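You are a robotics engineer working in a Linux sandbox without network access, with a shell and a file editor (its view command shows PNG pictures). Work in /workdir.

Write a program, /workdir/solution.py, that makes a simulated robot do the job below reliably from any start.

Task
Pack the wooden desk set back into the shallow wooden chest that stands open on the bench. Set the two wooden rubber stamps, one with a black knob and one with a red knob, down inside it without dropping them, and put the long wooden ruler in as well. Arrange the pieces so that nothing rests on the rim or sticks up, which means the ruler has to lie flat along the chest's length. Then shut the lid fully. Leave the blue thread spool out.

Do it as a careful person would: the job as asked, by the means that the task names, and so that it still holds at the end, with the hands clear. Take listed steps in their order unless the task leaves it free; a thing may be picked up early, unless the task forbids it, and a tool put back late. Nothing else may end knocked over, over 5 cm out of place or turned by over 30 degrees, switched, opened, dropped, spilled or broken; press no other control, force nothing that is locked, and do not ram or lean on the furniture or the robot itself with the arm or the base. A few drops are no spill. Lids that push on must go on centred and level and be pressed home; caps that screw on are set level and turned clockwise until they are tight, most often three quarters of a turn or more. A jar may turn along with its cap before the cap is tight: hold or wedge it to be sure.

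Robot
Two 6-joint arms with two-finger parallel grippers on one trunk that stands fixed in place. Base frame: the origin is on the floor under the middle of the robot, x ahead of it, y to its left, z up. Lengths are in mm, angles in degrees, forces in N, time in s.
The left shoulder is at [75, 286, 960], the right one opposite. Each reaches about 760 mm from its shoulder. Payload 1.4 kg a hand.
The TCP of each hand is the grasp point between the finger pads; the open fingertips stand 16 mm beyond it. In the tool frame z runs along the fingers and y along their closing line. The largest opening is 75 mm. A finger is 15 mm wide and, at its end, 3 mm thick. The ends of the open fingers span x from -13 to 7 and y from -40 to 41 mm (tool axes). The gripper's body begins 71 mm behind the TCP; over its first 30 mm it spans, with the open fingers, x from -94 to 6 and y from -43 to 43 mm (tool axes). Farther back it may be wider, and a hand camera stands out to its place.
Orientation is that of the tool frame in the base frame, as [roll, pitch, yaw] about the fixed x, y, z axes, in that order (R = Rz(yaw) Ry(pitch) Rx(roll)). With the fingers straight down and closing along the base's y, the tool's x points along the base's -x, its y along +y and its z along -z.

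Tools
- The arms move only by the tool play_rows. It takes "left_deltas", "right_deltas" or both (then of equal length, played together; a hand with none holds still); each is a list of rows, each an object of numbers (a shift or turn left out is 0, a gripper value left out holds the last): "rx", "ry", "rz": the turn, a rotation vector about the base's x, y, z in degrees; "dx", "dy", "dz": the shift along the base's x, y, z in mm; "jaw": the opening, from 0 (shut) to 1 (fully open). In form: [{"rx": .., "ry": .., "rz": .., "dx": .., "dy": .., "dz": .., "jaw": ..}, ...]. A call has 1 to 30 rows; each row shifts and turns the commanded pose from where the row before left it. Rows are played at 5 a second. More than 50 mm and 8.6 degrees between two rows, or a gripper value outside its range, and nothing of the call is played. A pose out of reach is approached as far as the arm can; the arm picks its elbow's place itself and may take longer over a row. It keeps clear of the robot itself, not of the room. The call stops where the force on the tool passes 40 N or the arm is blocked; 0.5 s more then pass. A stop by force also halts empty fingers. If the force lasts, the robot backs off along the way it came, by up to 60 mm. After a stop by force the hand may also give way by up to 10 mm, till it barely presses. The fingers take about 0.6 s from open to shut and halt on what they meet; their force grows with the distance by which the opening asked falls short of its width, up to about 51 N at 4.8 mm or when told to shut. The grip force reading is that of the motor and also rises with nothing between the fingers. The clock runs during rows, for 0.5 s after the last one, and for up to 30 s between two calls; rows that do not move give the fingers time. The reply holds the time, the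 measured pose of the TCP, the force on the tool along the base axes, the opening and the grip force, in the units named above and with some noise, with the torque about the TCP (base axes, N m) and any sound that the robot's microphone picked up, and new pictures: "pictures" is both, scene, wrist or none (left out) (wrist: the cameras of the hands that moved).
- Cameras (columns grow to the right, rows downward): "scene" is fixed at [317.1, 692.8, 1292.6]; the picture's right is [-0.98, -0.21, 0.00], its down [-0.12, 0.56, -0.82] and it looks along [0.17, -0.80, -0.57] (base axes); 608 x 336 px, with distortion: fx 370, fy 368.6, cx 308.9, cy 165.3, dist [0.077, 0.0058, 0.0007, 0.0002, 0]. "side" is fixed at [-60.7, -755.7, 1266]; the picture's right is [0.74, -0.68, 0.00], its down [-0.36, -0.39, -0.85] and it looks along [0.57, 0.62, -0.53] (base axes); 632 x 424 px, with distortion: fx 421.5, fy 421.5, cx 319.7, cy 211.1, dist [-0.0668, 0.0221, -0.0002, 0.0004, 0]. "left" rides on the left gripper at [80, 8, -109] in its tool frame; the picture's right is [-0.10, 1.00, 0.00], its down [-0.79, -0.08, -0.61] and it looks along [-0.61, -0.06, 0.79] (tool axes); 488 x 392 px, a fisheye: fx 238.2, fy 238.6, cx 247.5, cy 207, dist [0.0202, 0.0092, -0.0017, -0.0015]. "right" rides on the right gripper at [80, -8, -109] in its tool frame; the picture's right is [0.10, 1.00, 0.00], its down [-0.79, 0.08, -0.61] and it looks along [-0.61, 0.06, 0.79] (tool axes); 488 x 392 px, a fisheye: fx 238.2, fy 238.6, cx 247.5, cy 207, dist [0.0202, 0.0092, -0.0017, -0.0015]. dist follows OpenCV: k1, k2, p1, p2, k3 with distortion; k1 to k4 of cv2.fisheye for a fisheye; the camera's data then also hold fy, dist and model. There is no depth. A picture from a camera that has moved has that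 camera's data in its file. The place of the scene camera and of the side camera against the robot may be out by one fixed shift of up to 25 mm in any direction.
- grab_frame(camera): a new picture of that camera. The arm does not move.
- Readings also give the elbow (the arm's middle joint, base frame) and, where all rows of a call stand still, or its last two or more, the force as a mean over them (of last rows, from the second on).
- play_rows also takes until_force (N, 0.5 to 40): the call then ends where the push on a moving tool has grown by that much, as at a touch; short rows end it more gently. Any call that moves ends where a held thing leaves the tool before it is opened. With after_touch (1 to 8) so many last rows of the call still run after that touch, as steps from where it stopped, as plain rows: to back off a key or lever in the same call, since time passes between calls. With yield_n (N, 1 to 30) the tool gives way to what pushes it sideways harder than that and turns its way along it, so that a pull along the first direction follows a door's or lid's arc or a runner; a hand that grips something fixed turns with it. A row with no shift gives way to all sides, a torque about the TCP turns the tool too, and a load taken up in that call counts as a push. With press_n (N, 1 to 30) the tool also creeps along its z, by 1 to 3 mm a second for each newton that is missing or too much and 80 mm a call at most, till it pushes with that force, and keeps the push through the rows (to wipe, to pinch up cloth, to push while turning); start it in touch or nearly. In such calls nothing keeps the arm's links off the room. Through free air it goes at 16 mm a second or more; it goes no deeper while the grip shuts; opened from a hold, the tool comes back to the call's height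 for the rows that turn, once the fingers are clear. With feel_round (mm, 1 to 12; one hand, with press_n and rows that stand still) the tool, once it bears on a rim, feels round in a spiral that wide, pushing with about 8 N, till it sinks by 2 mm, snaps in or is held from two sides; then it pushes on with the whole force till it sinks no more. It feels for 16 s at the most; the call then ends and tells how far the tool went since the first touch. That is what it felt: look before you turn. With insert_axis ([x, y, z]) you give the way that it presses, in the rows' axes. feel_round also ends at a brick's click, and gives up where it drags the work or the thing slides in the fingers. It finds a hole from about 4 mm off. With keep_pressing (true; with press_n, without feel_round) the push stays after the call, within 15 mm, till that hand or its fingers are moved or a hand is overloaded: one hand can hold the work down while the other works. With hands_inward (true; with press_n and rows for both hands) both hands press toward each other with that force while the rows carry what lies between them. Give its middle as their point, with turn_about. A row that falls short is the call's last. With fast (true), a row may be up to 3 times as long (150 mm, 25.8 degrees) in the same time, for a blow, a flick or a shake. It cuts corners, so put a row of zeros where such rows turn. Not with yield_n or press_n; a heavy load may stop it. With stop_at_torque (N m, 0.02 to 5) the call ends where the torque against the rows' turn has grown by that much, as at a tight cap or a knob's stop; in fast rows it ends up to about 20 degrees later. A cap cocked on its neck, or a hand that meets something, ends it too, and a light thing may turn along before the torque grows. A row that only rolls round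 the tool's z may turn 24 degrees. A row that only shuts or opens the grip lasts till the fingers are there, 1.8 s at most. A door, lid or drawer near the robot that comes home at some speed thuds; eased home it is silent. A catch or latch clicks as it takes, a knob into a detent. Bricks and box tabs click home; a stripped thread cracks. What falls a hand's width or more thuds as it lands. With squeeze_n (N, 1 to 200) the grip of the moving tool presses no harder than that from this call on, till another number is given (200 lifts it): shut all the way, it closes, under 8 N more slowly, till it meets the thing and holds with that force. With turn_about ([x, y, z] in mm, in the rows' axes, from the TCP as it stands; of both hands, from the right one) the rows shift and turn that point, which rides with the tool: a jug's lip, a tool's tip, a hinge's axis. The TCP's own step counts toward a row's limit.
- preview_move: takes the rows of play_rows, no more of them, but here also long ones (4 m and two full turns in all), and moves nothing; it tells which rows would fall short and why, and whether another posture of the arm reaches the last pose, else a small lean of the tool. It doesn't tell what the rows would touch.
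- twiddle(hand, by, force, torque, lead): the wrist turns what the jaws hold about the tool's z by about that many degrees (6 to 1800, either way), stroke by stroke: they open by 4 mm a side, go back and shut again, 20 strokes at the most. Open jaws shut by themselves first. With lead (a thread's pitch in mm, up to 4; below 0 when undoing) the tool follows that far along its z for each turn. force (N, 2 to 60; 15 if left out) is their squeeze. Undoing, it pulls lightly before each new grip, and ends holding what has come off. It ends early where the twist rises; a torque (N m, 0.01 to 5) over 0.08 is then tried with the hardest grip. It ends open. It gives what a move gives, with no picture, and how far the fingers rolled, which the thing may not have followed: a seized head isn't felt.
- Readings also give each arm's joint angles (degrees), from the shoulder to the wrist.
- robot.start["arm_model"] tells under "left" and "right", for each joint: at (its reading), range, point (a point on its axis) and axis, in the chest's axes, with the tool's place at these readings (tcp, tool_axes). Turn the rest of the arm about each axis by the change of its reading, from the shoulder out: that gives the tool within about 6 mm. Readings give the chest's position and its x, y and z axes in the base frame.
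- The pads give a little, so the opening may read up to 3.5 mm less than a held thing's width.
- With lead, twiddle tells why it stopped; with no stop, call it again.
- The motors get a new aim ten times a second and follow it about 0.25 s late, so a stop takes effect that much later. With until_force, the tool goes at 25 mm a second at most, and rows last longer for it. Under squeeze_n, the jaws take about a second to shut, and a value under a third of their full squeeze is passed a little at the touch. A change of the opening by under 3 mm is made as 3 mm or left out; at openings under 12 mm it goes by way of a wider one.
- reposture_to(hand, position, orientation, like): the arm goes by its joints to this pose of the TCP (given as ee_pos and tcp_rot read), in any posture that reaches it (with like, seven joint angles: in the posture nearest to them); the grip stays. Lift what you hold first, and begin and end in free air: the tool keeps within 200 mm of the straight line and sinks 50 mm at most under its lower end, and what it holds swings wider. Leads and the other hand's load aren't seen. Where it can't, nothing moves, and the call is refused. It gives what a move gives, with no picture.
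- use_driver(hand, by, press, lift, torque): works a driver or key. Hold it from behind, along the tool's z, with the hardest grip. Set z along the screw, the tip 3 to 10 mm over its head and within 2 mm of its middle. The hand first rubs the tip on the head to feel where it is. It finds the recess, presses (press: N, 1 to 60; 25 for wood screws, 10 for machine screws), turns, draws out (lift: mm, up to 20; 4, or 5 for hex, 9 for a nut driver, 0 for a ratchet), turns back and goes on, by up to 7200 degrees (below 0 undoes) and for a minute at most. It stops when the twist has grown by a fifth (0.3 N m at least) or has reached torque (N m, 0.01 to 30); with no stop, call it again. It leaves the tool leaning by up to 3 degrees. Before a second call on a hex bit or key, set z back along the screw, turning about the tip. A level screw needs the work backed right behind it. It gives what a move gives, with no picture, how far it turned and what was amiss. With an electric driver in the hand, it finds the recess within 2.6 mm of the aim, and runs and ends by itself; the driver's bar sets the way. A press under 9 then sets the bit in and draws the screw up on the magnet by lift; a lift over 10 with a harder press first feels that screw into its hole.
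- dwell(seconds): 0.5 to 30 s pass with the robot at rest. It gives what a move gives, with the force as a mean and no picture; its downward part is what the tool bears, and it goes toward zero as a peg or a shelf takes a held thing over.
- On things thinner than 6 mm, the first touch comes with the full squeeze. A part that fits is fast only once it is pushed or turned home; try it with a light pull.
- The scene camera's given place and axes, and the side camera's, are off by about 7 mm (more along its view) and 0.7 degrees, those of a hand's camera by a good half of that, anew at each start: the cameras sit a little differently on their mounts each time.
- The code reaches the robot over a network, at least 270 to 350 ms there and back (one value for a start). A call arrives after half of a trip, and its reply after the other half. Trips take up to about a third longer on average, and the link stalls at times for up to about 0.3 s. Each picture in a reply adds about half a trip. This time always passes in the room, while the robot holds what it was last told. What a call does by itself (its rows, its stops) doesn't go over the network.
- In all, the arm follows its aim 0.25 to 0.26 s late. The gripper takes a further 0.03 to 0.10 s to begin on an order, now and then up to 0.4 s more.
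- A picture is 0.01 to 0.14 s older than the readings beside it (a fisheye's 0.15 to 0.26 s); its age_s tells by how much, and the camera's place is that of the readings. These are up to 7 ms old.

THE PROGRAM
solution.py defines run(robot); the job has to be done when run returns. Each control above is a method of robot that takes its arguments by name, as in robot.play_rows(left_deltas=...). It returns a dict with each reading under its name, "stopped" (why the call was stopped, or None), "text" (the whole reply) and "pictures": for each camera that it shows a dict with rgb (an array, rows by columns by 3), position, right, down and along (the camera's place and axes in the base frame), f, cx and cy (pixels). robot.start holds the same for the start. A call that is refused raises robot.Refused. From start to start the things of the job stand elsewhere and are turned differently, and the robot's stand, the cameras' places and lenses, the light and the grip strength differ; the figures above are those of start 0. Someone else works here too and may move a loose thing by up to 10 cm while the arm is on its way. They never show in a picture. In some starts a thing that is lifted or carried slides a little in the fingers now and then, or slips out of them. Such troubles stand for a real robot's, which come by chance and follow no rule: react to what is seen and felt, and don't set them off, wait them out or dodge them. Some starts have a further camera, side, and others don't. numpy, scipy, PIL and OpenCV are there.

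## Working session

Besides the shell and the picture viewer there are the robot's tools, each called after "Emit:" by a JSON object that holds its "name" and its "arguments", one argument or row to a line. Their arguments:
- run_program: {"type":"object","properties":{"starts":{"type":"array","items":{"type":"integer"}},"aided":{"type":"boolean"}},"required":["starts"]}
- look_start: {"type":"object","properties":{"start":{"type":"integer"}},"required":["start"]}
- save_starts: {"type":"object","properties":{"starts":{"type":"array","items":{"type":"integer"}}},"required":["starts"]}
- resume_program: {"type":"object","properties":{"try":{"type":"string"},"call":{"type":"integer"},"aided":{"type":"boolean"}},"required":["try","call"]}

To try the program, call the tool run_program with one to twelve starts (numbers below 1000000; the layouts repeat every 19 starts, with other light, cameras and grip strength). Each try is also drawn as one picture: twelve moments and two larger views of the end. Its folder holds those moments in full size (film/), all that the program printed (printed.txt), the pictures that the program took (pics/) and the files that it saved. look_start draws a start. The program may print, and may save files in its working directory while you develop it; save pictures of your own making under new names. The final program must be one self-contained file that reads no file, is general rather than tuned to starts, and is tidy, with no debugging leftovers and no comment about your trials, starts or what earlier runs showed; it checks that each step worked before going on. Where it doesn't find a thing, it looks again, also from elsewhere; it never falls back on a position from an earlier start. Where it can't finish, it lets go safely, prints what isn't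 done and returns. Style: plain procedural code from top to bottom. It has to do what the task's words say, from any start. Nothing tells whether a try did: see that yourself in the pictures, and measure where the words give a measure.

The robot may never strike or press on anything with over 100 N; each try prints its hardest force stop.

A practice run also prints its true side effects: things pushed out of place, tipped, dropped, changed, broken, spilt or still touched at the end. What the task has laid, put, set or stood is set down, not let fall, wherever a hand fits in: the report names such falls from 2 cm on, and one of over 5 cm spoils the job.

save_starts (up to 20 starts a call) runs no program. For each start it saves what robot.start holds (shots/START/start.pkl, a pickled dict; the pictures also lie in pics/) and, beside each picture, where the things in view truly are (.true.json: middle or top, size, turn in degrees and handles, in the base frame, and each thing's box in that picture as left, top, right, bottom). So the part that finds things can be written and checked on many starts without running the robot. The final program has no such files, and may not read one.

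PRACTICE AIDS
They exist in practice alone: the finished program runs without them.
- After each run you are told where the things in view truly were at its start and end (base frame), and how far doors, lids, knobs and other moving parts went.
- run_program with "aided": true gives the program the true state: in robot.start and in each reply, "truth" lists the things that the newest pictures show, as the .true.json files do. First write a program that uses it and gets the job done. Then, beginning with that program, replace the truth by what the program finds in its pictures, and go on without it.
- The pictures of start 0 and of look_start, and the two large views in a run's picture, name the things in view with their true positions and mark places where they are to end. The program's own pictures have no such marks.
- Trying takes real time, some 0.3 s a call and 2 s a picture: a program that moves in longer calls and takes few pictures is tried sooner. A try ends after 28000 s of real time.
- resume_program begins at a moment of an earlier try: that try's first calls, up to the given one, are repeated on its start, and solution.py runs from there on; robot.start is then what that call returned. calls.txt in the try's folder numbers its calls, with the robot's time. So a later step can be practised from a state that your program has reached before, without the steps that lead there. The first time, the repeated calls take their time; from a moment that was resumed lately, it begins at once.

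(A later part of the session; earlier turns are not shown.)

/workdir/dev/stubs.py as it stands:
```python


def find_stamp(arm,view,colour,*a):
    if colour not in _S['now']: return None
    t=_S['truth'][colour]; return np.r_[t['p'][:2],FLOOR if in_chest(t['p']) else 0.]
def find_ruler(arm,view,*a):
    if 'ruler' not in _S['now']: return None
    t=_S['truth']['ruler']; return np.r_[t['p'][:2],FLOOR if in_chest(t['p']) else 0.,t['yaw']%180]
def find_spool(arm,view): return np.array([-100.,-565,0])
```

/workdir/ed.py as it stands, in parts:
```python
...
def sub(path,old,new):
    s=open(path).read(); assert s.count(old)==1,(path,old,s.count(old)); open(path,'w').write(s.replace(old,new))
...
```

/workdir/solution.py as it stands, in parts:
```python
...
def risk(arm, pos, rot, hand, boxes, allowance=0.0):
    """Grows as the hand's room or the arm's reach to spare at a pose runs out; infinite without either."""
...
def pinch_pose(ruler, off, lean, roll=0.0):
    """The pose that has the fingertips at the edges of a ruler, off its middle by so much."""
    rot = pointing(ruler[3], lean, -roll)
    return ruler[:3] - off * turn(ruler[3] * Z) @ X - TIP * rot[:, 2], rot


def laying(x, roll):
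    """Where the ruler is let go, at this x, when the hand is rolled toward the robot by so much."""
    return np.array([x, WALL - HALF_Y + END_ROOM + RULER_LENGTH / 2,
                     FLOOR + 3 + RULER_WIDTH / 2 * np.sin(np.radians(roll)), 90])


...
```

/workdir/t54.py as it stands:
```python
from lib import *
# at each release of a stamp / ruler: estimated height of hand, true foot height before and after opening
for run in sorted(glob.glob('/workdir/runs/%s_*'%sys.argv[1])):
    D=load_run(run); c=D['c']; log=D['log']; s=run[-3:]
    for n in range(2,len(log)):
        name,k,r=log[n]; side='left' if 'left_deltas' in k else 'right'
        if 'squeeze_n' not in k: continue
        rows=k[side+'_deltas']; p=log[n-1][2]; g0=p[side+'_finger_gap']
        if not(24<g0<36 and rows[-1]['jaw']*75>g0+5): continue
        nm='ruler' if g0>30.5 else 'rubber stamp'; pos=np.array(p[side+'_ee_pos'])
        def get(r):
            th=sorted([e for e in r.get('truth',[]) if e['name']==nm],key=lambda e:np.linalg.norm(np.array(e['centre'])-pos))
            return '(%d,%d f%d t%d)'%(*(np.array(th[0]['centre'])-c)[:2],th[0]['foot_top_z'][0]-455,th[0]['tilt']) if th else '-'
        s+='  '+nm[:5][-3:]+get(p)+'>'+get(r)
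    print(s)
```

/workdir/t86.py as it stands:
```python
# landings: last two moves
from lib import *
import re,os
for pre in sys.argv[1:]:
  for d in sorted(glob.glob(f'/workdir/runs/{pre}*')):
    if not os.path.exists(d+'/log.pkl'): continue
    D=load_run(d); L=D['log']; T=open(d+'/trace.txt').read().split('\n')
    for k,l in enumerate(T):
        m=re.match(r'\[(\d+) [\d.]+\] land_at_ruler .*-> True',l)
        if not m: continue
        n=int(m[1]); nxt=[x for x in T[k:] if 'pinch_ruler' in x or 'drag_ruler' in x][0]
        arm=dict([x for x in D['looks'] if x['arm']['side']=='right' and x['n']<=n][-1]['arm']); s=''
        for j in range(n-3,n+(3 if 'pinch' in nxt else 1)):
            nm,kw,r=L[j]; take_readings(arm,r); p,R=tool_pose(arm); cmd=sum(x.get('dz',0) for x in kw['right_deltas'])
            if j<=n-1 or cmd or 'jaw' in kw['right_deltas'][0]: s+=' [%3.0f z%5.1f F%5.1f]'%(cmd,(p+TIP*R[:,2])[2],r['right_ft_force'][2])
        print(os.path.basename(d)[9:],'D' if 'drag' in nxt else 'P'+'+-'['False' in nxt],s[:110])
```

```bash
cd /workdir && sed -n 420,860p solution.py
```

```text
        expected = first_hit(camera[0], rays, chest_boxes())[1] == 4
        if expected.sum() < 20:
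            return
        got, want = (on_level(camera, rays[part], FLOOR) for part in (seen, expected))
        spreads = [np.cov(patch[:, :2].T) for patch in (got, want)]
        angles = [np.degrees(np.arctan2(2 * s[0, 1], s[1, 1] - s[0, 0])) / 2 for s in spreads]
        scale = (np.linalg.det(spreads[1]) / np.linalg.det(spreads[0])) ** 0.25
        place = want.mean(0) + turn((angles[0] - angles[1]) * Z) @ (camera[0] - got.mean(0)) * scale
        guess["errors"][0] += angles[0] - angles[1]
        guess["errors"][6:9] += place - camera_pose(guess, guess["errors"])[0]

    rough = likeliest(calibrated(guess, view, widths)
                      for widths in ((8, 5, 3, 2, 1.5, 1), (5, 3, 3, 2, 1.5, 1), (3, 3, 2, 2, 1.5, 1)))[0]
    better, quality = calibrated({**rough, "doubt": guess["doubt"]}, view, SEARCHES[-1])
    if quality > max(FAIR_MATCH, view["quality"] + 0.1):
        arm.update(errors=better["errors"], doubt=0.9 * better["doubt"] + 0.1 * guess["doubt"])
        view.update(quality=quality, camera=camera_pose(arm, arm["errors"]))


def find_fingertips(arm, view):
    """Corrects the camera's mount by where the two grey fingertips show; True if both do, and plausibly."""
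    red, green, _ = colour_logs(arm, view, 0.7)
    grey = np.clip(0.2 - (red - green), 0, 0.2)
    window = np.dstack(np.meshgrid(np.arange(-120, 120), np.arange(-99, 141))) / 3
    tips, misses = [], []
    for finger in hand_outline(arm["gap"])[:2]:
        corners = project(view, mounted(arm, arm["errors"]), finger)
        pixel = corners[:4].mean(0)
        shape = np.zeros((96, 96), np.float32)
        for piece in (corners[:8], corners[4:12]):
            cv2.fillConvexPoly(shape, cv2.convexHull(np.rint((piece - pixel) * 3 + [48, 27]).astype(np.int32)), 1)
        contrast, match = (cv2.matchTemplate(sample(grey, pixel + window), shape, method)
                           for method in (cv2.TM_CCOEFF, cv2.TM_CCOEFF_NORMED))
        _, likeness, _, best = cv2.minMaxLoc(match * (contrast > 0.1 * shape.var() * shape.size))
        if likeness < 0.8:
            return False
        tips.append(finger[:4].mean(0))
        misses += [(best[0] - 72) / 3, (best[1] - 72) / 3]
    now = project(view, mounted(arm, arm["errors"]), np.array(tips))
    slopes = np.array([(project(view, mounted(arm, arm["errors"] + 0.01 * e), np.array(tips)) - now).ravel() / 0.01
                       for e in np.eye(15)]).T
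    weight = np.linalg.inv(slopes @ arm["doubt"] @ slopes.T + 0.8 * np.eye(4))
    if misses @ weight @ misses > 50:
        return False
    gain = arm["doubt"] @ slopes.T @ weight
    arm["errors"] = arm["errors"] + gain @ misses
    arm["doubt"] = arm["doubt"] - gain @ slopes @ arm["doubt"]
    return True


# ------------------------------------------------------------------ moving

class Unfinished(Exception):
    """A step of the job could not be done."""


def play(arm, rows, **options):
    """Plays the rows and returns the last reply; if the robot stops, the rest is left out and the arm settles."""
    for first in range(0, len(rows), 30):
        reply = arm["robot"].play_rows(**{arm["side"] + "_deltas": rows[first:first + 30]}, **options)
        take_readings(arm, reply)
        if reply["stopped"]:
            take_readings(arm, arm["robot"].play_rows(**{arm["side"] + "_deltas": [{"dx": 0.0}] * 4}))
            break
    return reply


def rows_through(arm, poses, pace):
    """Rows that lead from the pose as it now reads through poses in the chest's frame.

    They begin and end gently, and an outstretched arm, which is easily set swaying, gets time to settle.
    """
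    steps, pos, rot = [], arm["pos"], arm["rot"]
    for pose in poses:
        next_pos, next_rot = read_pose(arm, *pose)
        step = np.r_[next_pos - pos, turn_vector(next_rot @ rot.T)]
        count = int(max(np.linalg.norm(step[:3]) / pace, np.linalg.norm(step[3:]) / min(pace / 3, 7))) + 1
        steps += [step / count] * count
        pos, rot = next_pos, next_rot
    if max(posture(arm, pos, rot)[1], posture(arm, arm["pos"], arm["rot"])[1]) > STRETCH - 10:
        steps += [np.zeros(6)] * 8
    eased = np.transpose([np.convolve(column, np.ones(4) / 4) for column in np.transpose(steps)])
    return [dict(zip(("dx", "dy", "dz", "rx", "ry", "rz"), row)) for row in eased.tolist()]


def move(arm, pos, rot, pace=35):
    """One straight move; False if the robot stopped on the way."""
    return not play(arm, rows_through(arm, [(pos, rot)], pace))["stopped"]


def miss(arm, pos, rot):
    """How far the tool is from a pose; a degree counts as two millimetres."""
    now_pos, now_rot = tool_pose(arm)
    return max(np.linalg.norm(now_pos - pos), 2 * np.linalg.norm(turn_vector(now_rot @ rot.T)))


def go(arm, pos, rot, within=2.0, pace=35):
    """Moves through free air and makes up for the soft joints; True if the pose is reached."""
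    for _ in range(6):
        if miss(arm, pos, rot) < within:
            return True
        if not move(arm, pos, rot, pace) or miss(arm, pos, rot) > 35:
            return False
    return miss(arm, pos, rot) < 3 * within


def shift(arm, way, pace=20):
    pos, rot = tool_pose(arm)
    return move(arm, pos + way, rot, pace)


def rise(arm):
    """Lifts the hand to a height at which it and its load clear everything; False if it is stopped well below."""
    short = CLEAR_HEIGHT - tool_pose(arm)[0][2]
    return short < 8 or shift(arm, short * Z) or tool_pose(arm)[0][2] > CLEAR_HEIGHT - 35


def travel(arm, pos, rot, within=6.0):
    """Goes up, across and down to a pose; True if it is reached."""
    over = np.r_[pos[:2], max(pos[2], CLEAR_HEIGHT)]
    return rise(arm) and go(arm, over, rot, 15) and go(arm, pos, rot, within, 20)


def set_jaw(arm, gap, rows=2, squeeze=25):
    gaps = np.linspace(arm["gap"], gap, rows + 1)[1:].clip(0, FULL_GAP)
    play(arm, [{"jaw": g / FULL_GAP} for g in gaps.tolist()], squeeze_n=squeeze)


def park(arm):
    """Takes the hand up and back to its own side."""
    side = np.sign(arm["base"][1])
    pos, rot = true_pose(arm, arm["base"] + [220, 30 * side, 20], pointing(0, 0), arm["errors"])
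    if miss(arm, pos, rot) > 40:
        rise(arm)
        go(arm, pos, rot, 20, 45)


def look(arm):
    """A picture of the hand's camera, taken at rest, which also corrects the arm's model."""
    for rest in (1, 4, 8):
        before = arm["pos"]
        reply = play(arm, [{"dx": 0.0}] * rest, pictures="wrist")
        if np.linalg.norm(arm["pos"] - before) < 1.5:
            break
    view = new_view(arm, reply["pictures"][arm["side"]])
    if not arm["tips_found"] and arm["gap"] > FULL_GAP - 2:
        arm["tips_found"] = find_fingertips(arm, view)
    arm["doubt"] = arm["doubt"] + np.diag(DRIFT ** 2) * miss(arm, *arm["last_look"]) / 300
    better, view["quality"] = best_match(arm, view)
    if view["quality"] > FAIR_MATCH:
        arm.update(better)
    view["camera"], arm["last_look"] = camera_pose(arm, arm["errors"]), tool_pose(arm)
    return view


def hand_points(gap):
    """Points all over the fingers, the gripper's body, the wrist and the camera, in the tool frame."""
    wrist = list(itertools.product((-90, 2), (-42, 42), (-130, -240)))
    camera = list(itertools.product((68, 106), (-27, 27), (-102, -138)))
    shares = np.linspace(0, 1, 9)[:, None, None, None]
    points = np.concatenate([(shares * part[:, None] + (1 - shares) * part).reshape(-1, 3)
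                             for part in map(np.array, (*hand_outline(gap), wrist, camera))])
    return points[np.unique(np.rint(points / 5), axis=0, return_index=True)[1]]


def clearance(points, boxes):
    return min(np.linalg.norm(np.maximum(np.abs((points - middle) @ axes) - half, 0), axis=1).min()
               for middle, half, axes in boxes)


def heading_to(arm, pos):
    way = pos - arm["base"] - arm["errors"][6:9]
    return np.degrees(np.arctan2(way[1], way[0]))


def swung(arm, pos, rot, by):
    """Where a pose goes when the whole arm swings up and outward about its shoulder, by so many millimetres."""
    pos, rot = read_pose(arm, pos, rot)
    shoulder, axis = posture(arm, pos, rot)[0][1]
    swing = turn(-np.degrees(by / np.linalg.norm(pos - shoulder)) * axis)
    return true_pose(arm, shoulder + swing @ (pos - shoulder), swing @ rot, arm["errors"])


def ease_off(arm, by):
    """Takes the load off the hand. A straight lift would first draw it toward the robot, as the joints stick."""
    move(arm, *swung(arm, *tool_pose(arm), by), 8)


def risk(arm, pos, rot, hand, boxes, allowance=0.0):
    """Grows as the hand's room or the arm's reach to spare at a pose runs out; infinite without either."""
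    wrist = pos + rot @ WRIST_IN_TOOL
    motor = wrist + MOTOR_OFFSET * unit(np.cross(rot[:, 2], turn(heading_to(arm, wrist) * Z) @ Y))
    room = OVERSTRETCH - strain(arm, pos, rot) - allowance
    if room > 1:
        room = min(room, clearance(pos + hand @ rot.T, boxes), clearance(motor[None], boxes) - MOTOR_RADIUS, 25)
    return 100 / room if room > 1 else np.inf


# ------------------------------------------------------------------ seeing things

def in_chest(places):
    return (np.abs(places[..., 0]) < HALF_X - WALL) & (np.abs(places[..., 1]) < HALF_Y - WALL)


def in_sight(view, points):
    """Which points the picture shows, hidden by neither the hand nor the chest."""
    camera, flat = view["camera"], points.reshape(-1, 3)
    free = first_hit(camera[0], unit(flat - camera[0]), chest_boxes())[0]
    clear = (free > np.linalg.norm(flat - camera[0], axis=1) - 2).reshape(points.shape[:-1])
    return clear & (sample(view["free"], project(view, camera, points)) > 0.5)


def ground(cell):
    """A grid of places on the bench and on the chest's floor."""
    x, y = np.meshgrid(np.arange(-BENCH_HALF, BENCH_HALF, cell), np.arange(WORK_END, -WORK_END, cell))
    places = np.dstack([x, y, 0 * x])
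    places[in_chest(places), 2] = FLOOR
    return places


def tints(arm, view, blur):
    """Brightness, red over green, and green over blue, as logarithms."""
    red, green, blue = colour_logs(arm, view, blur)
    return np.dstack([green, red - green, green - blue])


def knob_outline(camera, places):
    """Points on the outlines of knobs on stamps at these places, and their outward normals."""
    sight = unit(places + KNOB_HEIGHT * Z - camera[0])[:, None]
    side = unit(np.cross(sight, Z))
    angles = np.radians(np.arange(0, 360, 22.5))[:, None]
    normals = np.cos(angles) * side + np.sin(angles) * np.cross(side, sight)
    heights, radii = np.array(KNOB_SHAPE)[1:].T
    level = normals * [1, 1, 0]
    ring = (normals[..., 2:] * heights + np.linalg.norm(level, axis=-1, keepdims=True) * radii).argmax(-1)
    bulb = heights[ring, None] * Z + radii[ring, None] * unit(level)
    levels = np.array([24.0, 30, 36, 44, 50, 55, 65])[:, None]
    flanks = [levels * Z + s * side * np.interp(levels, *np.array(KNOB_SHAPE).T) for s in (-1, 1)]
    return (places[:, None] + np.concatenate([bulb, *flanks], 1),
            np.concatenate([normals, *(s * side + 0 * levels for s in (-1, 1))], 1))


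def ramp(values, none, full):
    return np.clip((values - none) / (full - none), 0, 1)


def looks_like(colours, name):
    """How much these tints look like the paint of a knob, like pale wood or like blue thread, from 0 to 1."""
    light, reddish, yellowish = np.moveaxis(colours, -1, 0)
    if name == "red":
        return ramp(reddish, 0.45, 0.9) * ramp(reddish - yellowish, 0.45, 0.8)
    if name == "black":
        return ramp(np.hypot(reddish, yellowish + 0.04), 0.36, 0.2) * ramp(light, 4.8, 4.4)
    if name == "blue":
        return ramp(reddish + yellowish, -0.3, -0.6) * ramp(reddish - yellowish, 0.02, 0.1)
    return ramp(reddish - yellowish, 0.22, 0.1) * ramp(light, 3.4, 3.8) * ramp(yellowish, -0.15, -0.05)


def outline_steps(view, colours, places, margin):
    """How clearly the colour changes at each bit of the outlines of knobs at these places, from 0 to 1."""
    points, normals = knob_outline(view["camera"], places)
    inner, outer = (project(view, view["camera"], points + s * margin * normals) for s in (-1, 1))
    step = np.linalg.norm((sample(colours, outer) - sample(colours, inner)) * [1, 2, 2], axis=2)
    return step / (step + 0.35) * sample(view["free"], outer)


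def stamp_likeness(view, colours, places, colour):
    """How much these places show a knob of this colour, clear all round, on a block of paler wood."""
    def seen(offsets):
        return sample(colours, project(view, view["camera"], places[:, None] + offsets))

    knob = seen([height * Z for height in (24, 32, 40, 48, 56)]
                + [52 * Z + 7 * turn(angle * Z) @ X for angle in range(0, 360, 90)])
    spokes = np.array([radius * turn(angle * Z) @ X for radius in (12.5, 27) for angle in range(0, 180, 15)])
    sides = [seen(20 * Z + s * spokes) for s in (-1, 1)]
    light = np.median(knob[..., 0], axis=1)[:, None]
    block = np.minimum(*(looks_like(side, "pale") * ramp(side[..., 0] - light, 0.2, 0.6) for side in sides))
    closed = np.percentile(outline_steps(view, colours, places, 3.5)[:, :16], 25, axis=1)
    return closed * looks_like(knob, colour).mean(1) ** 2 * np.sort(block, axis=1)[:, -3:].mean(1)


def fit_knob(view, colours, place):
    """A stamp's place moved till the knob's outline fits the picture, and how well it then fits."""
    sight, level = unit(place + KNOB_HEIGHT * Z - view["camera"][0]), place[2]
    side = unit(np.cross(sight, Z))
    steps = np.array(list(itertools.product(range(-3, 4), repeat=3))) @ [side, np.cross(side, sight), 3 * sight]
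    for size, margin in ((1.5, 2.5), (0.6, 1.5), (0.3, 1.2)):
        places = place + size * steps
        fit = outline_steps(view, colours, places, margin).mean(1) - ((places[:, 2] - level) / 30) ** 2
        place = places[fit.argmax()]
    return place, fit.max()


def find_stamp(arm, view, colour, before=None):
    """Where the foot of the upright stamp with this knob is, near where it was before, or None."""
    camera, places, colours = view["camera"], ground(3), tints(arm, view, 1.0)
    knobs = places + 50 * Z
    coloured = looks_like(sample(colours, project(view, camera, knobs)), colour) > 0.3
    if before is not None:
        coloured &= np.linalg.norm(places - before, axis=2) < 130
    places = places[coloured & (np.linalg.norm(knobs - camera[0], axis=2) < SIGHT)][:30000]
    if not len(places):
        return None
    seen = in_sight(view, places[:, None] + [22 * Z, KNOB_HEIGHT * Z]).all(1)
    likeness = stamp_likeness(view, colours, places, colour) * seen
    place, fit = fit_knob(view, tints(arm, view, 0.7), places[likeness.argmax()])
    if before is not None and np.linalg.norm(place - before) < 12:
        return place if fit > 0.38 and likeness.max() > 0.1 else None
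    return place if fit > 0.45 and likeness.max() > (0.3 if colour == "black" else 0.15) else None


def find_spool(arm, view):
    """The place on the bench that looks most like the spool, a pale top over blue thread, and how much it does."""
    camera, places, colours = view["camera"], ground(2), tints(arm, view, 0.7)
    near = (np.linalg.norm(places - camera[0], axis=2) < SIGHT) & (unit(places - camera[0])[..., 2] < -0.5)
    places = places[near & in_sight(view, places + SPOOL_HEIGHT / 2 * Z) & ~in_chest(places)][:30000]
    if not len(places):
        return None, 0.0
    toward = unit((camera[0] - places) * [1, 1, 0])
    thread = np.stack([places + height * Z + 16 * toward @ turn(angle * Z)
                       for height in range(8, 37, 4) for angle in (-50, -25, 0, 25, 50)], 1)
    top = places[:, None] + [SPOOL_HEIGHT * Z + 14 * turn(angle * Z) @ X for angle in range(0, 360, 45)]
    sights = on_level(camera, unit(thread - camera[0]), SPOOL_HEIGHT - 4) - places[:, None]
    bare = np.linalg.norm(sights[..., :2], axis=2) > SPOOL_RADIUS + 1.5
    blue, pale = (looks_like(sample(colours, project(view, camera, points)), name)
                  for points, name in ((thread, "blue"), (top, "pale")))
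    likeness = (blue * bare).sum(1) / (bare.sum(1) + 2) * pale.mean(1) ** 2
    return places[likeness.argmax()], likeness.max()


def ruler_signs(strips, cell, inside):
    """For a map whose rows run along a ruler: how much each cell looks like the ruler's middle line.

    In the chest the ruler is a pale band. On the bench it shows by a dark scale at one edge,
    a mottled row of numbers, and the other edge; there is one result for either way round.
    """
    def beside(values, offset):
        return np.roll(values, -round(offset / cell), 0)

    run = (round(10 / cell) | 1, 1)
    values, known = cv2.blur(strips, run).transpose(2, 0, 1)
    clear = np.minimum.reduce([beside(known, offset) for offset in (-15, 0, 15)]) > 0.9
    if inside:
        band = np.minimum.reduce([beside(values, offset) for offset in (-13, 0, 13)])
        return [clear * (2 * band - beside(values, -21) - beside(values, 21) - 0.6)]
    dark = np.clip(np.minimum(beside(values, -5), beside(values, 5)) - values, -0.03, 0.2) / 0.12
    mottled = cv2.blur(np.abs(strips[..., 0] - values), run).clip(0, 0.08) / 0.12
    signs = []
    for s in (-1, 1):
        edge, numbers, scale = (beside(dark, s * offset) for offset in (-17, 2.3, 15))
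        signs.append(clear * (np.minimum(numbers, scale + 0.15).clip(max=1) + 0.3 * (scale + edge) - 0.25
                              + beside(mottled, 2.3 * s) - beside(mottled, 15 * s)))
    return signs


def scan_for_ruler(arm, view, middle, reach, cell, headings, pull=0.0):
    """The best fitting ruler within reach of a place, and its score."""
    steps = np.arange(-reach, reach + cell / 2, cell)
    grid = np.dstack([*np.meshgrid(steps, steps), np.zeros((len(steps), len(steps)))])
    points, inside = middle + 3 * Z + grid, middle[2] > 0
    colours = sample(tints(arm, view, 0.6), project(view, view["camera"], points))
    rays = points - view["camera"][0]
    known = in_sight(view, points) & (np.linalg.norm(rays, axis=2) < SIGHT + 60) & (unit(rays)[..., 2] < -0.35)
    pale, floor = looks_like(colours, "pale"), in_chest(points)
    if inside:
        layers = [pale * floor, known | ~floor]
    else:
        bench = ~floor & (np.abs(points[..., 0]) < BENCH_HALF) & (points[..., 1] > WORK_END)
        layers = [colours[..., 0], known & bench & (cv2.blur(pale, (5, 5)) > 0.7) & (colours[..., 0] > 4.1)]
    flat = np.dstack(layers).astype(np.float32)
    best = (0.0, None)
    for heading in headings:
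        spin = cv2.getRotationMatrix2D((len(steps) / 2 - 0.5,) * 2, heading, 1)
        for signs in ruler_signs(cv2.warpAffine(flat, spin, flat.shape[:2]), cell, inside):
            score = cv2.blur(signs, (round((RULER_LENGTH - 6) / cell) | 1, 1), borderType=cv2.BORDER_CONSTANT)
            score -= np.abs(steps) * pull
            if score.max() > best[0]:
                offset = grid.reshape(-1, 3)[score.argmax()]
                best = (score.max(), np.r_[middle + turn(heading * Z) @ offset, heading])
    return best


def find_ruler(arm, view, before=None):
    """The flat lying ruler's middle and heading, or None. Where its ends do not show, they are taken to be as before."""
    ahead = on_level(view["camera"], unit(view["camera"][1][:, 2] - Z), 0)
    levels = ([0, ahead[1], 0], [0, 0, FLOOR])
    score, ruler = max((scan_for_ruler(arm, view, np.array(middle, float), 330, 2.0, range(0, 180, 2))
                        for middle in levels), key=lambda result: result[0])
    if ruler is None:
        return None
    along = turn(ruler[3] * Z) @ X
    slide = 0 if before is None else (before - ruler)[:3] @ along
    middle = ruler[:3] + (slide * along if abs(slide) < 130 else 0)
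    score, ruler = scan_for_ruler(arm, view, middle, 270, 1.0, ruler[3] + np.arange(-2, 2.1, 0.33), 0.0005)
    if ruler is None or before is None:
        return ruler if score > 0.5 else None
    along = turn(ruler[3] * Z) @ X
    slide = (before - ruler)[:3] @ along
    if view["camera"][0][2] < LOWEST_END_VIEW and abs(slide) < 20:
        ruler[:3] += slide * along
    return ruler if score > (0.2 if np.linalg.norm((ruler - before) * [1, 0.4, 1, 3]) < 10 else 0.5) else None


# ------------------------------------------------------------------ looking about

def obstacles(things, without=None):
    """The chest's walls and lid, the bounds of the free bench and the upright things, as boxes."""
    boxes = chest_boxes()
    boxes[4] = ([0, WORK_END - 100, 0], [400, 100, 250], np.eye(3))
    boxes.append(([BACKREST + 50, 0, 0], [50, 1000, 450], np.eye(3)))
    for name in (*COLOURS, "spool"):
        if name != without and things[name] is not None:
            boxes.append((things[name], [17, 17, SPOOL_HEIGHT if name == "spool" else STAMP_HEIGHT], np.eye(3)))
    return boxes


def take_turn(arms, arm):
    """Clears the work area for this arm."""
    for other in arms.values():
        if other is not arm:
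            park(other)


def look_at(arms, arm, x, y, height=210, swing=0, lean=5):
    """A view of a place from well above, or from as near to that as the arm gets."""
    take_turn(arms, arm)
    heading = heading_to(arm, np.array([x, y, 0.0]))
    for back in range(0, 400, 20):
        pos = np.array([x, y, height]) - back * turn(heading * Z) @ X
        rot = pointing(heading + swing, max(lean, min(back / 2, 20)))
        if strain(arm, pos, rot) < 0:
            break
    travel(arm, pos, rot, 15)
    view = look(arm)
    if view["quality"] < GOOD_MATCH and abs(y) < HALF_Y:
        find_chest(arm, view)
    return view


def seek_chest(arms, arm):
    """Looks ahead from one place after another till the chest is recognised."""
```

```bash
cd /workdir && sed -n 860,1310p solution.py
```

```text
    """Looks ahead from one place after another till the chest is recognised."""
    take_turn(arms, arm)
    rise(arm)
    for ahead, inward, lean in ((220, 150, 5), (260, 230, 15), (260, 30, 15), (300, 130, 25)):
        pos = arm["base"] + [ahead, -inward * np.sign(arm["base"][1]), 20]
        go(arm, *true_pose(arm, pos, pointing(0, lean), arm["errors"]), 20)
        view = look(arm)
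        find_chest(arm, view)
        if view["quality"] > FAIR_MATCH:
            return
    raise Unfinished("the open chest is nowhere to be seen")


def get_bearings(arms, arm):
    """Learns the arm's errors from views of the whole chest, with the wrist turned between them."""
    side = np.sign(arm["base"][1])
    poses = ((-60, 120, 330, 0, 5), (-60, 200, 250, -50, 15), (-50, 150, 220, 0, 25))
    for _ in range(3):
        views = [look_at(arms, arm, x, y * side, height, swing * side, lean) for x, y, height, swing, lean in poses]
        if min(view["quality"] for view in views[1:]) > FAIR_MATCH:
            return
        seek_chest(arms, arm)
    raise Unfinished("the chest is not seen clearly enough")


def note(arm, view, things, names):
    """Updates the places of these things from a view, and the spool's if it shows better; returns those not seen."""
    spool, likeness = find_spool(arm, view)
    if likeness > (0.06 if things["spool"] is None else min(things["spool likeness"], 0.65)):
        things.update({"spool": spool, "spool likeness": likeness})
    unseen = []
    for name in names:
        seen = find_ruler(arm, view, things[name]) if name == "ruler" else find_stamp(arm, view, name, things[name])
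        if seen is None:
            unseen.append(name)
        else:
            things[name] = seen
    return unseen


def survey(arms, things, names, lookouts):
    """Looks from one place after another till these things are seen; the rest count as lost."""
    for side, x, y in lookouts:
        if names:
            names = note(arms[side], look_at(arms, arms[side], x, y), things, names)
    things.update(dict.fromkeys(names))


def locate(arms, things, name):
    """Searches the bench and the chest for a thing whose place is not known."""
    if things[name] is None:
        survey(arms, things, [name], BENCH_LOOKOUTS[:1] + CHEST_LOOKOUTS + BENCH_LOOKOUTS[1:])
    if things[name] is None:
        raise Unfinished(f"the {name}{' stamp' * (name in COLOURS)} is nowhere to be seen")


def look_back(arm, things, name):
    """Lifts the hand and sees where the thing now is."""
    rise(arm)
    if note(arm, look(arm), things, [name]):
        things[name] = None


def still_there(arm, things, name, within=25):
    """Looks again from close by; True if the thing is about where it was thought to be."""
    before = things[name]
    return not note(arm, look(arm), things, [name]) and np.linalg.norm(things[name] - before) < within


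# ------------------------------------------------------------------ carrying

def safest(plans):
    """Of plans that each begin with their risk, the rest of the safest one; None if none can be done."""
    best = min(plans, key=lambda plan: plan[0], default=(np.inf,))
    return best[1:] if best[0] < np.inf else None


def grip(arm, width, squeeze):
    """Shuts the fingers; True if they hold something of this width."""
    set_jaw(arm, 0, 1, squeeze)
    play(arm, [{"dx": 0.0}] * 2)
    return abs(arm["gap"] - width) < 3.5


def lower(arm, pos, rot):
    """Lets the load down to a pose, against the joints' friction, till it is there or stands just above."""
    above = np.inf
    for _ in range(5):
        arrived = move(arm, pos - 2 * Z, rot, 4)
        before, above = above, tool_pose(arm)[0][2] - pos[2]
        if not arrived or above < 2.5 or before - 1.5 < above < 9:
            return


def line_up(arm, pos, rot):
    """Goes to a pose and checks on the chest from there, or if that is no good from higher up; True if it is known."""
    if travel(arm, pos, rot) and look(arm)["quality"] > FAIR_MATCH:
        return True
    travel(arm, pos + [-40, 0, 130], rot, 20)
    view = look(arm)
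    if view["quality"] < GOOD_MATCH:
        find_chest(arm, view)
    return view["quality"] > FAIR_MATCH and travel(arm, pos, rot)


def carry(arm, pos, rot, approach):
    """Brings the held thing to a pose by way of these offsets; failing that, back to where it was, and False."""
    width, home = arm["gap"], tool_pose(arm)
    ease_off(arm, 14)
    shift(arm, 40 * Z, 8)
    for _ in range(2):
        if line_up(arm, pos + approach[0], rot) and all(go(arm, pos + step, rot, 4.5, 12) for step in approach[1:]):
            lower(arm, pos, rot)
            return arm["gap"] > width - 8
        if arm["gap"] < width - 8:
            return False
    travel(arm, home[0] + 30 * Z, home[1])
    lower(arm, *home)
    return False


# ------------------------------------------------------------------ stamps

def knob_hold(arm, place, lean, boxes):
    """The risk and tool axes of the safest hold with this lean on a stamp that stands at this place."""
    hand, pos, heading = hand_points(STAMP_GAP), place + KNOB_HEIGHT * Z, heading_to(arm, place)
    holds = [(swing, pointing(heading + swing, lean)) for swing in range(-75, 76, 15)]
    return min(((risk(arm, pos, rot, hand, boxes) + abs(swing) / 75 + lean / 30, rot) for swing, rot in holds),
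               key=lambda hold: hold[0])


def plan_stamp(arms, things, colour):
    """The safest arm, axes at the pick, spot and axes there, or None. The spot may be a relay."""
    boxes, place = obstacles(things, colour), things[colour]
    taken = [things[c] for c in COLOURS if things[c] is not None]
    plans = []
    for arm, other in itertools.permutations(arms.values()):
        picks = {lean: knob_hold(arm, place, lean, boxes) for lean in STAMP_LEANS}
        leans = [lean for lean in STAMP_LEANS if picks[lean][0] < np.inf]
        for x, y in (*STAMP_SPOTS, *RELAY_SPOTS):
            spot = np.array([x, y, FLOOR])
            if not leans or any(np.linalg.norm(spot - stamp) < 80 for stamp in taken):
                continue
            onward = 0 if stamp_packed(spot) else 2 + min(knob_hold(other, spot, k, boxes)[0] for k in STAMP_LEANS)
            for lean in leans:
                put_risk, put = knob_hold(arm, spot, lean, boxes)
                plans.append((picks[lean][0] + put_risk + onward, arm, picks[lean][1], spot, put))
    return safest(plans)


def pick_stamp(arm, things, colour, rot):
    """Closes in on the knob, looking again at each stage, and grips it; True if it is held."""
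    set_jaw(arm, STAMP_GAP)
    if not travel(arm, things[colour] + (KNOB_HEIGHT + 90) * Z, rot):
        return False
    for height in (35, 0):
        if not still_there(arm, things, colour):
            return False
        pos = things[colour] + (KNOB_HEIGHT + height) * Z
        if not go(arm, np.r_[pos[:2], tool_pose(arm)[0][2]], rot, 4, 15) or not go(arm, pos, rot, 2.5, 15):
            return False
    if still_there(arm, things, colour):
        go(arm, things[colour] + KNOB_HEIGHT * Z, rot, 4, 15)
    return grip(arm, 2 * KNOB_RADIUS, 25)


def stamp_packed(place):
    return place is not None and in_chest(place) and place[0] > STAMP_SPOTS[0][0] - 20


def pack_stamp(arms, things, colour):
    for _ in range(8):
        locate(arms, things, colour)
        if stamp_packed(things[colour]):
            return
        plan = plan_stamp(arms, things, colour)
        if plan is None:
            things.update({colour: None, "spool": None})
            continue
        arm, pick, spot, put = plan
        take_turn(arms, arm)
        if pick_stamp(arm, things, colour, pick):
            held_at = tool_pose(arm)[0][2] - things[colour][2]
            if carry(arm, spot + held_at * Z, put, ((0, 0, 30), (0, 0, 12))):
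                things[colour] = spot
        set_jaw(arm, STAMP_GAP, 4)
        look_back(arm, things, colour)
    raise Unfinished(f"the {colour} stamp could not be set in its place")


# ------------------------------------------------------------------ ruler

def ruler_line(ruler):
    """Points along the middle of a ruler, which is given as x, y, z and heading."""
    return ruler[:3] + np.linspace(-0.5, 0.5, 25)[:, None] * RULER_LENGTH * (turn(ruler[3] * Z) @ X)


def pinch_pose(ruler, off, lean, roll=0.0):
    """The pose that has the fingertips at the edges of a ruler, off its middle by so much."""
    rot = pointing(ruler[3], lean, -roll)
    return ruler[:3] - off * turn(ruler[3] * Z) @ X - TIP * rot[:, 2], rot


def laying(x, roll):
    """Where the ruler is let go, at this x, when the hand is rolled toward the robot by so much."""
    return np.array([x, WALL - HALF_Y + END_ROOM + RULER_LENGTH / 2,
                     FLOOR + 3 + RULER_WIDTH / 2 * np.sin(np.radians(roll)), 90])


def plan_ruler(arm, things, drags):
    """The safest place to take the ruler from, the hold on it, and x and roll for laying it, or None.

    The more often it has been drawn already, the sooner the place where it lies will do.
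    """
    hand, narrow = hand_points(RULER_GAP), hand_points(RULER_WIDTH + 10)
    boxes, ruler = obstacles(things), things["ruler"]
    places = [(-2 - 10 * drags, 9, ruler)]
    for x, heading in itertools.product(range(-70, 51, 5), (90, 82, 75)):
        goal = np.array([x, DRAG_Y, 0, heading])
        outline = (goal[:3], [RULER_LENGTH / 2, RULER_WIDTH / 2, 3], turn(heading * Z))
        room = 25 if things["spool"] is None else clearance(things["spool"][None], [outline]) - SPOOL_RADIUS
        if room > 1:
            places.append((45 / room + np.linalg.norm((goal - ruler) * [1, 1, 0, 6]) / 40, 12, goal))
    plans = []
    for hold in RULER_HOLDS:
        put_risk, x, roll = min((risk(arm, *pinch_pose(laying(x, roll), *hold, roll), narrow, boxes) + roll / 15 + x / 50,
                                 x, roll) for x in range(-60, -15, 4) for roll in range(0, 31, 5))
        for effort, allowance, place in places:
            pick_risk = risk(arm, *pinch_pose(place, *hold), hand, boxes, allowance)
            plans.append((pick_risk + put_risk + effort + hold[0] / 100, place, hold, x, roll))
    return safest(plans)


def touch_down(arm, pos, rot):
    """Goes down to a pose and on, step by step, till the fingertips bear on something; True if they do.

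    It is a swing about the shoulder, for the soft arm skids outward when it is sent straight down.
    """
    depth, height = 4, np.inf
    for _ in range(6):
        if not move(arm, *swung(arm, pos, rot, -depth), 6):
            return False
        before, height = height, tool_pose(arm)[0][2]
        if before - height < 2:
            return True
        depth = max(4, 9 + 1.5 * (pos[2] - height))
    return False


def land_at_ruler(arm, things, pose_at):
    """Closes in on the ruler and presses the fingertips down by it; False if it has moved meanwhile."""
    pos, rot = swung(arm, *pose_at(things["ruler"]), 20)
    if not travel(arm, pos + 58 * Z, rot):
        return False
    for within in (25, 8):
        if camera_pose(arm, arm["errors"])[0][2] > LOWEST_VIEW and not still_there(arm, things, "ruler", within):
            return False
        pose = pose_at(things["ruler"])
        arrived = go(arm, *swung(arm, *pose, 20), 3, 15)
    return arrived and touch_down(arm, *pose)


def drag_pose(arm, ruler, beyond):
    """The least leaning pose in easy reach that has both fingertips so far beyond the ruler's middle line."""
    for lean in (25, 32, 38):
        rot = pointing(ruler[3] - 90, lean)
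        pos = ruler[:3] + turn(ruler[3] * Z) @ [0, -beyond, 3] - TIP * rot[:, 2]
        if strain(arm, pos, rot) < -10:
            break
    return pos, rot


def drag_ruler(arm, things, goal):
    """Draws the ruler over the bench: by its far edge where that does it, else with the fingertips on its top."""
    way = goal - things["ruler"]
    hooked = abs(way[1]) < 12 - way[0] and strain(arm, *drag_pose(arm, things["ruler"], HOOK_LANDING)) < 3
    set_jaw(arm, FULL_GAP)
    if not land_at_ruler(arm, things, lambda ruler: drag_pose(arm, ruler, hooked * HOOK_LANDING - 4)):
        return
    ruler, (pos, rot) = things["ruler"], tool_pose(arm)
    tip = (pos + TIP * rot[:, 2] - ruler[:3]) @ turn(ruler[3] * Z)
    if hooked:
        tip[1] = -HOOK_TOUCH
    poses = []
    for place in (ruler, goal):
        axes = turn((place[3] - ruler[3]) * Z) @ rot
        poses.append((place[:3] + turn(place[3] * Z) @ tip - TIP * axes[:, 2], axes))
    play(arm, rows_through(arm, poses, 6))
    ease_off(arm, 50)


def pinch_ruler(arm, things, hold):
    """Takes the ruler by its long edges; True if it is held."""
    set_jaw(arm, RULER_GAP)
    if not land_at_ruler(arm, things, lambda ruler: pinch_pose(ruler, *hold)):
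        return False
    held = grip(arm, RULER_WIDTH - 1, 40)
    ease_off(arm, 30)
    return held


def ruler_packed(ruler):
    return ruler is not None and in_chest(ruler_line(ruler)[1:-1]).all() and abs(ruler[3] - 90) < 20


def pack_ruler(arms, things):
    arm, drags = arms["right"], 0
    for _ in range(14):
        locate(arms, things, "ruler")
        if ruler_packed(things["ruler"]):
            return
        plan = plan_ruler(arm, things, drags)
        if plan is None:
            things.update(ruler=None, spool=None)
            continue
        place, hold, x, roll = plan
        take_turn(arms, arm)
        drags = 0 if place is things["ruler"] else drags + 1
        if drags:
            drag_ruler(arm, things, place)
            things["ruler"] = None
            continue
        if pinch_ruler(arm, things, hold):
            if carry(arm, *pinch_pose(laying(x, roll), *hold, roll), ((0, 25, 110), (0, 25, 60), (0, 0, 14))):
                things["ruler"] = laying(x, roll)
        set_jaw(arm, max(arm["gap"], RULER_WIDTH + 10), 3)
        look_back(arm, things, "ruler")
    raise Unfinished("the ruler could not be laid in the chest")


# ------------------------------------------------------------------ lid

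def fork(rot, y, lid):
    """The place and opening at which the lid's free edge lies loosely between the fingers."""
    inward, _, outward = turn(lid * Y).T
    along, bite = unit(rot[:, 2] * [1, 0, 1]), np.interp(lid, *np.transpose(BITES))
    side, across = np.sign(along @ outward), np.cross(along, Y)
    gap = (2 * LID_HALF[2] + SLACK + bite * abs(along @ outward)) / (along @ inward)
    corner = HINGE + turn(lid * Y) @ (LID_MIDDLE + LID_HALF * [-1, 0, side]) + y * Y
    return corner + bite * along - side * (gap - SLACK) / 2 * across - TIP * rot[:, 2], gap


def fork_on_rim(rot, y, gap, x):
    """The place at which the lower fingertip bears lightly on the front rim, at this x."""
    across = np.cross(unit(rot[:, 2] * [1, 0, 1]), Y)
    return np.array([x, y, RIM + 4]) + gap / 2 * across - TIP * rot[:, 2]


def plan_fork(arms):
    """The arm, tool axes and place along the lid that reach best through its whole swing."""
    plans = []
    for arm, lean, tilt, y in itertools.product(arms.values(), (37, 41, 45), (-10, -20), (70, 110, 150, 190)):
        side = np.sign(arm["base"][1])
        rot = turn(-lean * Y) @ pointing(-90 * side, tilt)
        path = [fork(rot, y * side, lid)[0] for lid in (LID_OPEN, 60, 45, 30, 15)]
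        path += [path[0] + 55 * Z, fork_on_rim(rot, y * side, 60, -HALF_X - 16)]
        plans.append((max(-8, *(strain(arm, pos, rot) for pos in path)) - lean / 2, arm, rot, y * side))
    return min(plans, key=lambda plan: plan[0])[1:]


def straddle_lid(arm, rot, y):
    """Brings the open fingers down on both sides of the lid's free edge; True if they got there."""
    set_jaw(arm, FULL_GAP)
    pos = fork(rot, y, LID_OPEN)[0] - 2 * X
    return (all(line_up(arm, pos + [back, 0, 70], rot) for back in (-60, -10))
            and go(arm, pos + 37 * Z, rot, 3, 12) and go(arm, pos, rot, 4, 10))


def lower_lid(arm, rot, y):
    """Swings the lid down between the fingers, then lets it slide off the lower one."""
    for lid in (88, 82, 76, 70, 62, 54, 46, 38, 30, 22, 15, 9, 5):
        pos, gap = fork(rot, y, lid)
        if gap > arm["gap"]:
            set_jaw(arm, gap, 1)
        move(arm, pos, rot, 10)
        set_jaw(arm, gap, 1)
    move(arm, fork_on_rim(rot, y, arm["gap"], 6 - HALF_X), rot, 2)
    shift(arm, [-42, 0, -10], 1.5)
    move(arm, tool_pose(arm)[0] + [18, 0, 8], turn(12 * Y) @ rot, 8)
    move(arm, np.array([34 - HALF_X, y, CLEAR_HEIGHT + 10]), turn(25 * Y) @ rot, 15)


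def press_lid(arm, y):
    """Presses lightly on the lid near its free edge; returns how far above shut the fingers stop."""
    top = np.array([-90, y, HINGE[2] + LID_MIDDLE[2] + LID_HALF[2]])
    rot = min((pointing(heading_to(arm, top), lean) for lean in (5, 15, 25)), key=lambda axes: strain(arm, top, axes))
    if not travel(arm, top - TIP * rot[:, 2] + 60 * Z, rot):
        raise Unfinished("the hand does not get over the lid to try it")
    set_jaw(arm, 20)
    move(arm, top - TIP * rot[:, 2] - 22 * Z, rot, 6)
    pos, rot = tool_pose(arm)
    shift(arm, 70 * Z)
    return (pos + TIP * rot[:, 2] - top)[2]


def shut_lid(arms):
    for _ in range(3):
        arm, rot, y = plan_fork(arms)
        take_turn(arms, arm)
        if straddle_lid(arm, rot, y):
            lower_lid(arm, rot, y)
            height = press_lid(arm, y)
            if height > 12:
                raise Unfinished("something keeps the lid from shutting")
            if height > -8:
                return
        shift(arm, [-40, 0, 60])
        get_bearings(arms, arm)
    raise Unfinished("the lid is still open")


# ------------------------------------------------------------------ the job

def pack(arms):
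    """Puts the stamps and the ruler in, till a look into the chest shows all three in place."""
    things = dict.fromkeys((*COLOURS, "ruler", "spool"))
    survey(arms, things, [*COLOURS, "ruler"], BENCH_LOOKOUTS)
    for _ in range(3):
        for colour in COLOURS:
            pack_stamp(arms, things, colour)
        pack_ruler(arms, things)
        survey(arms, things, [*COLOURS, "ruler"], CHEST_LOOKOUTS)
        if ruler_packed(things["ruler"]) and all(stamp_packed(things[colour]) for colour in COLOURS):
            return
    raise Unfinished("the pieces do not all lie in the chest")


def run(robot):
    arms = {side: new_arm(robot, side) for side in ("left", "right")}
    left_to_do = "packing the chest and shutting its lid"
    try:
        for side, arm in arms.items():
            view = new_view(arm, robot.start["pictures"][side])
            arm["tips_found"] = find_fingertips(arm, view)
            find_chest(arm, view)
            if view["quality"] < FAIR_MATCH:
                seek_chest(arms, arm)
        for arm in arms.values():
            get_bearings(arms, arm)
        pack(arms)
        left_to_do = "shutting the lid"
        shut_lid(arms)
        print("Done: the stamps and the ruler are in the chest, and its lid is shut.")
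    except (Unfinished, robot.Refused) as reason:
        print(f"Not done: {left_to_do} ({reason}).")
    for arm in arms.values():
        park(arm)
```

```bash
cd /workdir && awk 'length>120 {print FILENAME": "FNR": "$0}' solution.py; python3 - <<'E'
import ast,re
src=open('solution.py').read()
t=ast.parse(src)
names=set()
for n in t.body:
    if isinstance(n,(ast.FunctionDef,ast.ClassDef)): names.add(n.name)
    elif isinstance(n,ast.Assign):
        for x in ast.walk(n.targets[0]):
            if isinstance(x,ast.Name): names.add(x.id)
for k in sorted(names):
    c=len(re.findall(r'\b'+k+r'\b',src))
    if c<2: print('unused',k)
E
python3 -m pyflakes solution.py 2>&1 | head; cat ed.py; cat build.sh; ls src
```

```text
solution.py: 803:     """The flat lying ruler's middle and heading, or None. Where its ends do not show, they are taken to be as before."""
solution.py: 1085:         put_risk, x, roll = min((risk(arm, *pinch_pose(laying(x, roll), *hold, roll), narrow, boxes) + roll / 15 + x / 50,
python3.13: No module named pyflakes
import re
def sub(path,old,new):
    s=open(path).read(); assert s.count(old)==1,(path,old,s.count(old)); open(path,'w').write(s.replace(old,new))
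def fn(path,name,new):
    s=open(path).read(); m=re.search(r'^def %s\(.*?(?=^\n\n(?:def |# ---|class )|\Z)'%name,s,re.S|re.M); assert m,name
    open(path,'w').write(s[:m.start()]+new.lstrip('\n')+s[m.end():])
A,B,C,D,E=('src/'+n+'.py' for n in('a_core','b_find','c_move','d_things','e_job'))
#!/bin/bash
# build.sh final | dev | stub
cd /workdir
cat src/[a-z]_*.py > solution.py
[ "$1" = final ] && sed -i "/# DBG/d" solution.py && exit
[ "$1" = stub ] && cat dev/stubs.py >> solution.py
echo "_TRACE=[n for n in 'plan_stamp pick_stamp carry lower plan_ruler land_at_ruler drag_ruler pinch_ruler straddle_lid lower_lid find_stamp find_ruler plan_fork press_lid find_chest find_fingertips $2'.split() if n in globals()]" >> solution.py
cat dev/log.py >> solution.py
a_core.py
b_find.py
c_move.py
d_things.py
e_job.py
```

```bash
cd /workdir && python3 t54.py 030 2>&1 | tail -40; python3 t86.py 030 2>&1 | tail -30
```

```text
129  bbe(62,-70 f12 t0)>(62,-70 f12 t0)  bbe(55,-157 f13 t2)>(55,-156 f12 t0)  ler(-48,-49 f12 t1)>(-48,-49 f12 t0)
194  bbe(57,-68 f12 t1)>(57,-68 f12 t0)  bbe(51,-158 f15 t1)>(52,-157 f12 t0)  ler(-49,-48 f13 t1)>(-49,-48 f12 t0)
198  bbe(55,-159 f12 t1)>(55,-159 f12 t0)  bbe(-48,-110 f14 t2)>(-49,-110 f12 t0)  bbe(56,68 f12 t1)>(56,69 f12 t0)  ler(-33,-52 f13 t15)>(-32,-52 f12 t0)
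200  bbe(-60,-135 f12 t1)>(-60,-135 f12 t0)  bbe(58,73 f12 t10)>(59,80 f12 t0)  bbe(-59,-134 f13 t1)>(-58,-135 f12 t0)  bbe(57,-71 f12 t3)>(56,-69 f12 t0)  ler(-21,-50 f12 t30)>(-17,-50 f12 t0)
206  bbe(63,-68 f12 t1)>(63,-68 f12 t0)  bbe(53,-158 f12 t1)>(53,-157 f12 t0)  ler(-50,-45 f12 t0)>(-50,-45 f12 t0)
208  bbe(53,-161 f12 t1)>(53,-161 f12 t0)  bbe(-38,-105 f12 t1)>(-38,-104 f12 t0)  bbe(57,68 f12 t1)>(56,68 f12 t0)  ler(-32,-54 f12 t15)>(-28,-54 f12 t0)
219  bbe(-59,-134 f12 t1)>(-59,-134 f12 t0)  bbe(61,69 f12 t1)>(61,70 f12 t0)  bbe(-60,-135 f12 t1)>(-60,-135 f12 t0)  bbe(57,159 f12 t1)>(56,159 f12 t0)  ler(-23,-49 f13 t30)>(-18,-49 f12 t0)
220  bbe(59,-70 f13 t1)>(60,-70 f12 t0)  bbe(-60,-139 f12 t0)>(-60,-138 f12 t0)  bbe(61,72 f12 t4)>(62,74 f12 t0)  ler(-31,-61 f14 t30)>(-29,-61 f12 t0)
129 P+  [  0 z 10.3 F  3.1] [-13 z  1.2 F  2.8] [ -6 z  0.2 F  6.1] [  0 z -0.1 F  6.1] [ 19 z  1.8 F -4.2]
194 P+  [  0 z 13.5 F  2.3] [-15 z  0.1 F  4.2] [ -5 z -0.2 F  6.8] [  0 z -0.6 F  6.8] [ 19 z  0.7 F -0.3]
198 D  [  0 z 17.3 F  3.6] [-17 z  2.5 F  0.5] [ -6 z  0.8 F  4.4] [ -0 z  2.3 F -2.6]
198 P+  [  0 z 12.5 F  0.7] [-15 z  0.4 F  5.1] [ -6 z -0.1 F  4.3] [  0 z -0.2 F  2.8] [ 20 z  1.9 F  3.3]
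200 D  [-15 z  8.9 F  0.2] [ -9 z  2.6 F  4.5] [ -6 z  2.1 F  4.8] [ -0 z  2.5 F -2.7]
200 P+  [  0 z 13.6 F  4.3] [-16 z  2.0 F  5.1] [ -6 z  1.8 F  4.4] [  0 z  1.0 F  7.2] [ 20 z  2.9 F -2.0]
206 P+  [  0 z 12.5 F  2.2] [-16 z -1.4 F  3.7] [ -5 z -1.9 F  4.9] [  0 z -2.4 F  6.9] [ 19 z -0.4 F -2.5]
208 D  [  0 z 16.9 F  3.9] [-17 z  2.4 F  0.2] [ -6 z  1.6 F  4.5] [ -0 z  2.4 F -1.3]
208 P+  [  0 z 12.2 F  0.9] [-15 z  1.2 F  7.5] [ -6 z  1.1 F  3.9] [  0 z  0.6 F  8.5] [ 20 z  2.2 F -0.3]
219 D  [  0 z 17.6 F  3.8] [-17 z  3.4 F  5.9] [ -6 z  3.0 F  7.3] [ -0 z  2.9 F  0.3]
219 P+  [  0 z 11.6 F -0.2] [-14 z  2.1 F  5.1] [ -6 z  1.5 F  8.1] [  0 z  1.5 F  5.4] [ 20 z  3.7 F -1.1]
220 D  [  1 z 16.9 F  3.8] [-15 z  4.1 F  6.1] [ -6 z  2.1 F  3.1] [  2 z  3.3 F -2.1]
220 D  [  0 z 17.2 F  3.4] [-16 z  5.8 F  4.0] [ -5 z  5.5 F  5.9] [  1 z  5.4 F  7.5]
220 D  [-57 z 18.4 F  5.3] [-17 z  2.1 F  3.8] [ -6 z  2.3 F  6.2] [  1 z  2.3 F  5.1]
220 D  [  0 z 16.8 F  3.7] [-15 z  5.3 F  3.5] [ -5 z  5.3 F  7.0] [  0 z  5.0 F  3.3]
220 P+  [-15 z  8.3 F  3.0] [-10 z -2.1 F  1.3] [ -6 z -0.7 F  5.5] [  0 z -1.0 F  9.8] [ 20 z -0.5 F -1.6]
```

```bash
cd /workdir && cp -r src src_old_030 && python3 - <<'E'
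from ed import *
import glob
for p in glob.glob('src/*.py'):
    s=open(p).read()
    if "Where its ends do not show, they are taken to be as before." in s:
        sub(p,'''"""The flat lying ruler's middle and heading, or None. Where its ends do not show, they are taken to be as before."""''','''"""The flat lying ruler's middle and heading, or None. Ends that do not show are taken to be as before."""''')
    if "put_risk, x, roll = min((risk" in s:
        sub(p,'''        put_risk, x, roll = min((risk(arm, *pinch_pose(laying(x, roll), *hold, roll), narrow, boxes) + roll / 15 + x / 50,
                                 x, roll) for x in range(-60, -15, 4) for roll in range(0, 31, 5))
''','''        put_risk, x, roll = min(
            (risk(arm, *pinch_pose(laying(x, roll), *hold, roll), narrow, boxes) + roll / 15 + x / 50, x, roll)
            for x in range(-60, -15, 4) for roll in range(0, 31, 5))
''')
E
./build.sh final; awk 'length>120' solution.py | wc -l; grep -c DBG solution.py; python3 -c "import solution"; md5sum solution.py
```

```text
0
0
4cac6291c197921beaae0c185875d06b  solution.py
```

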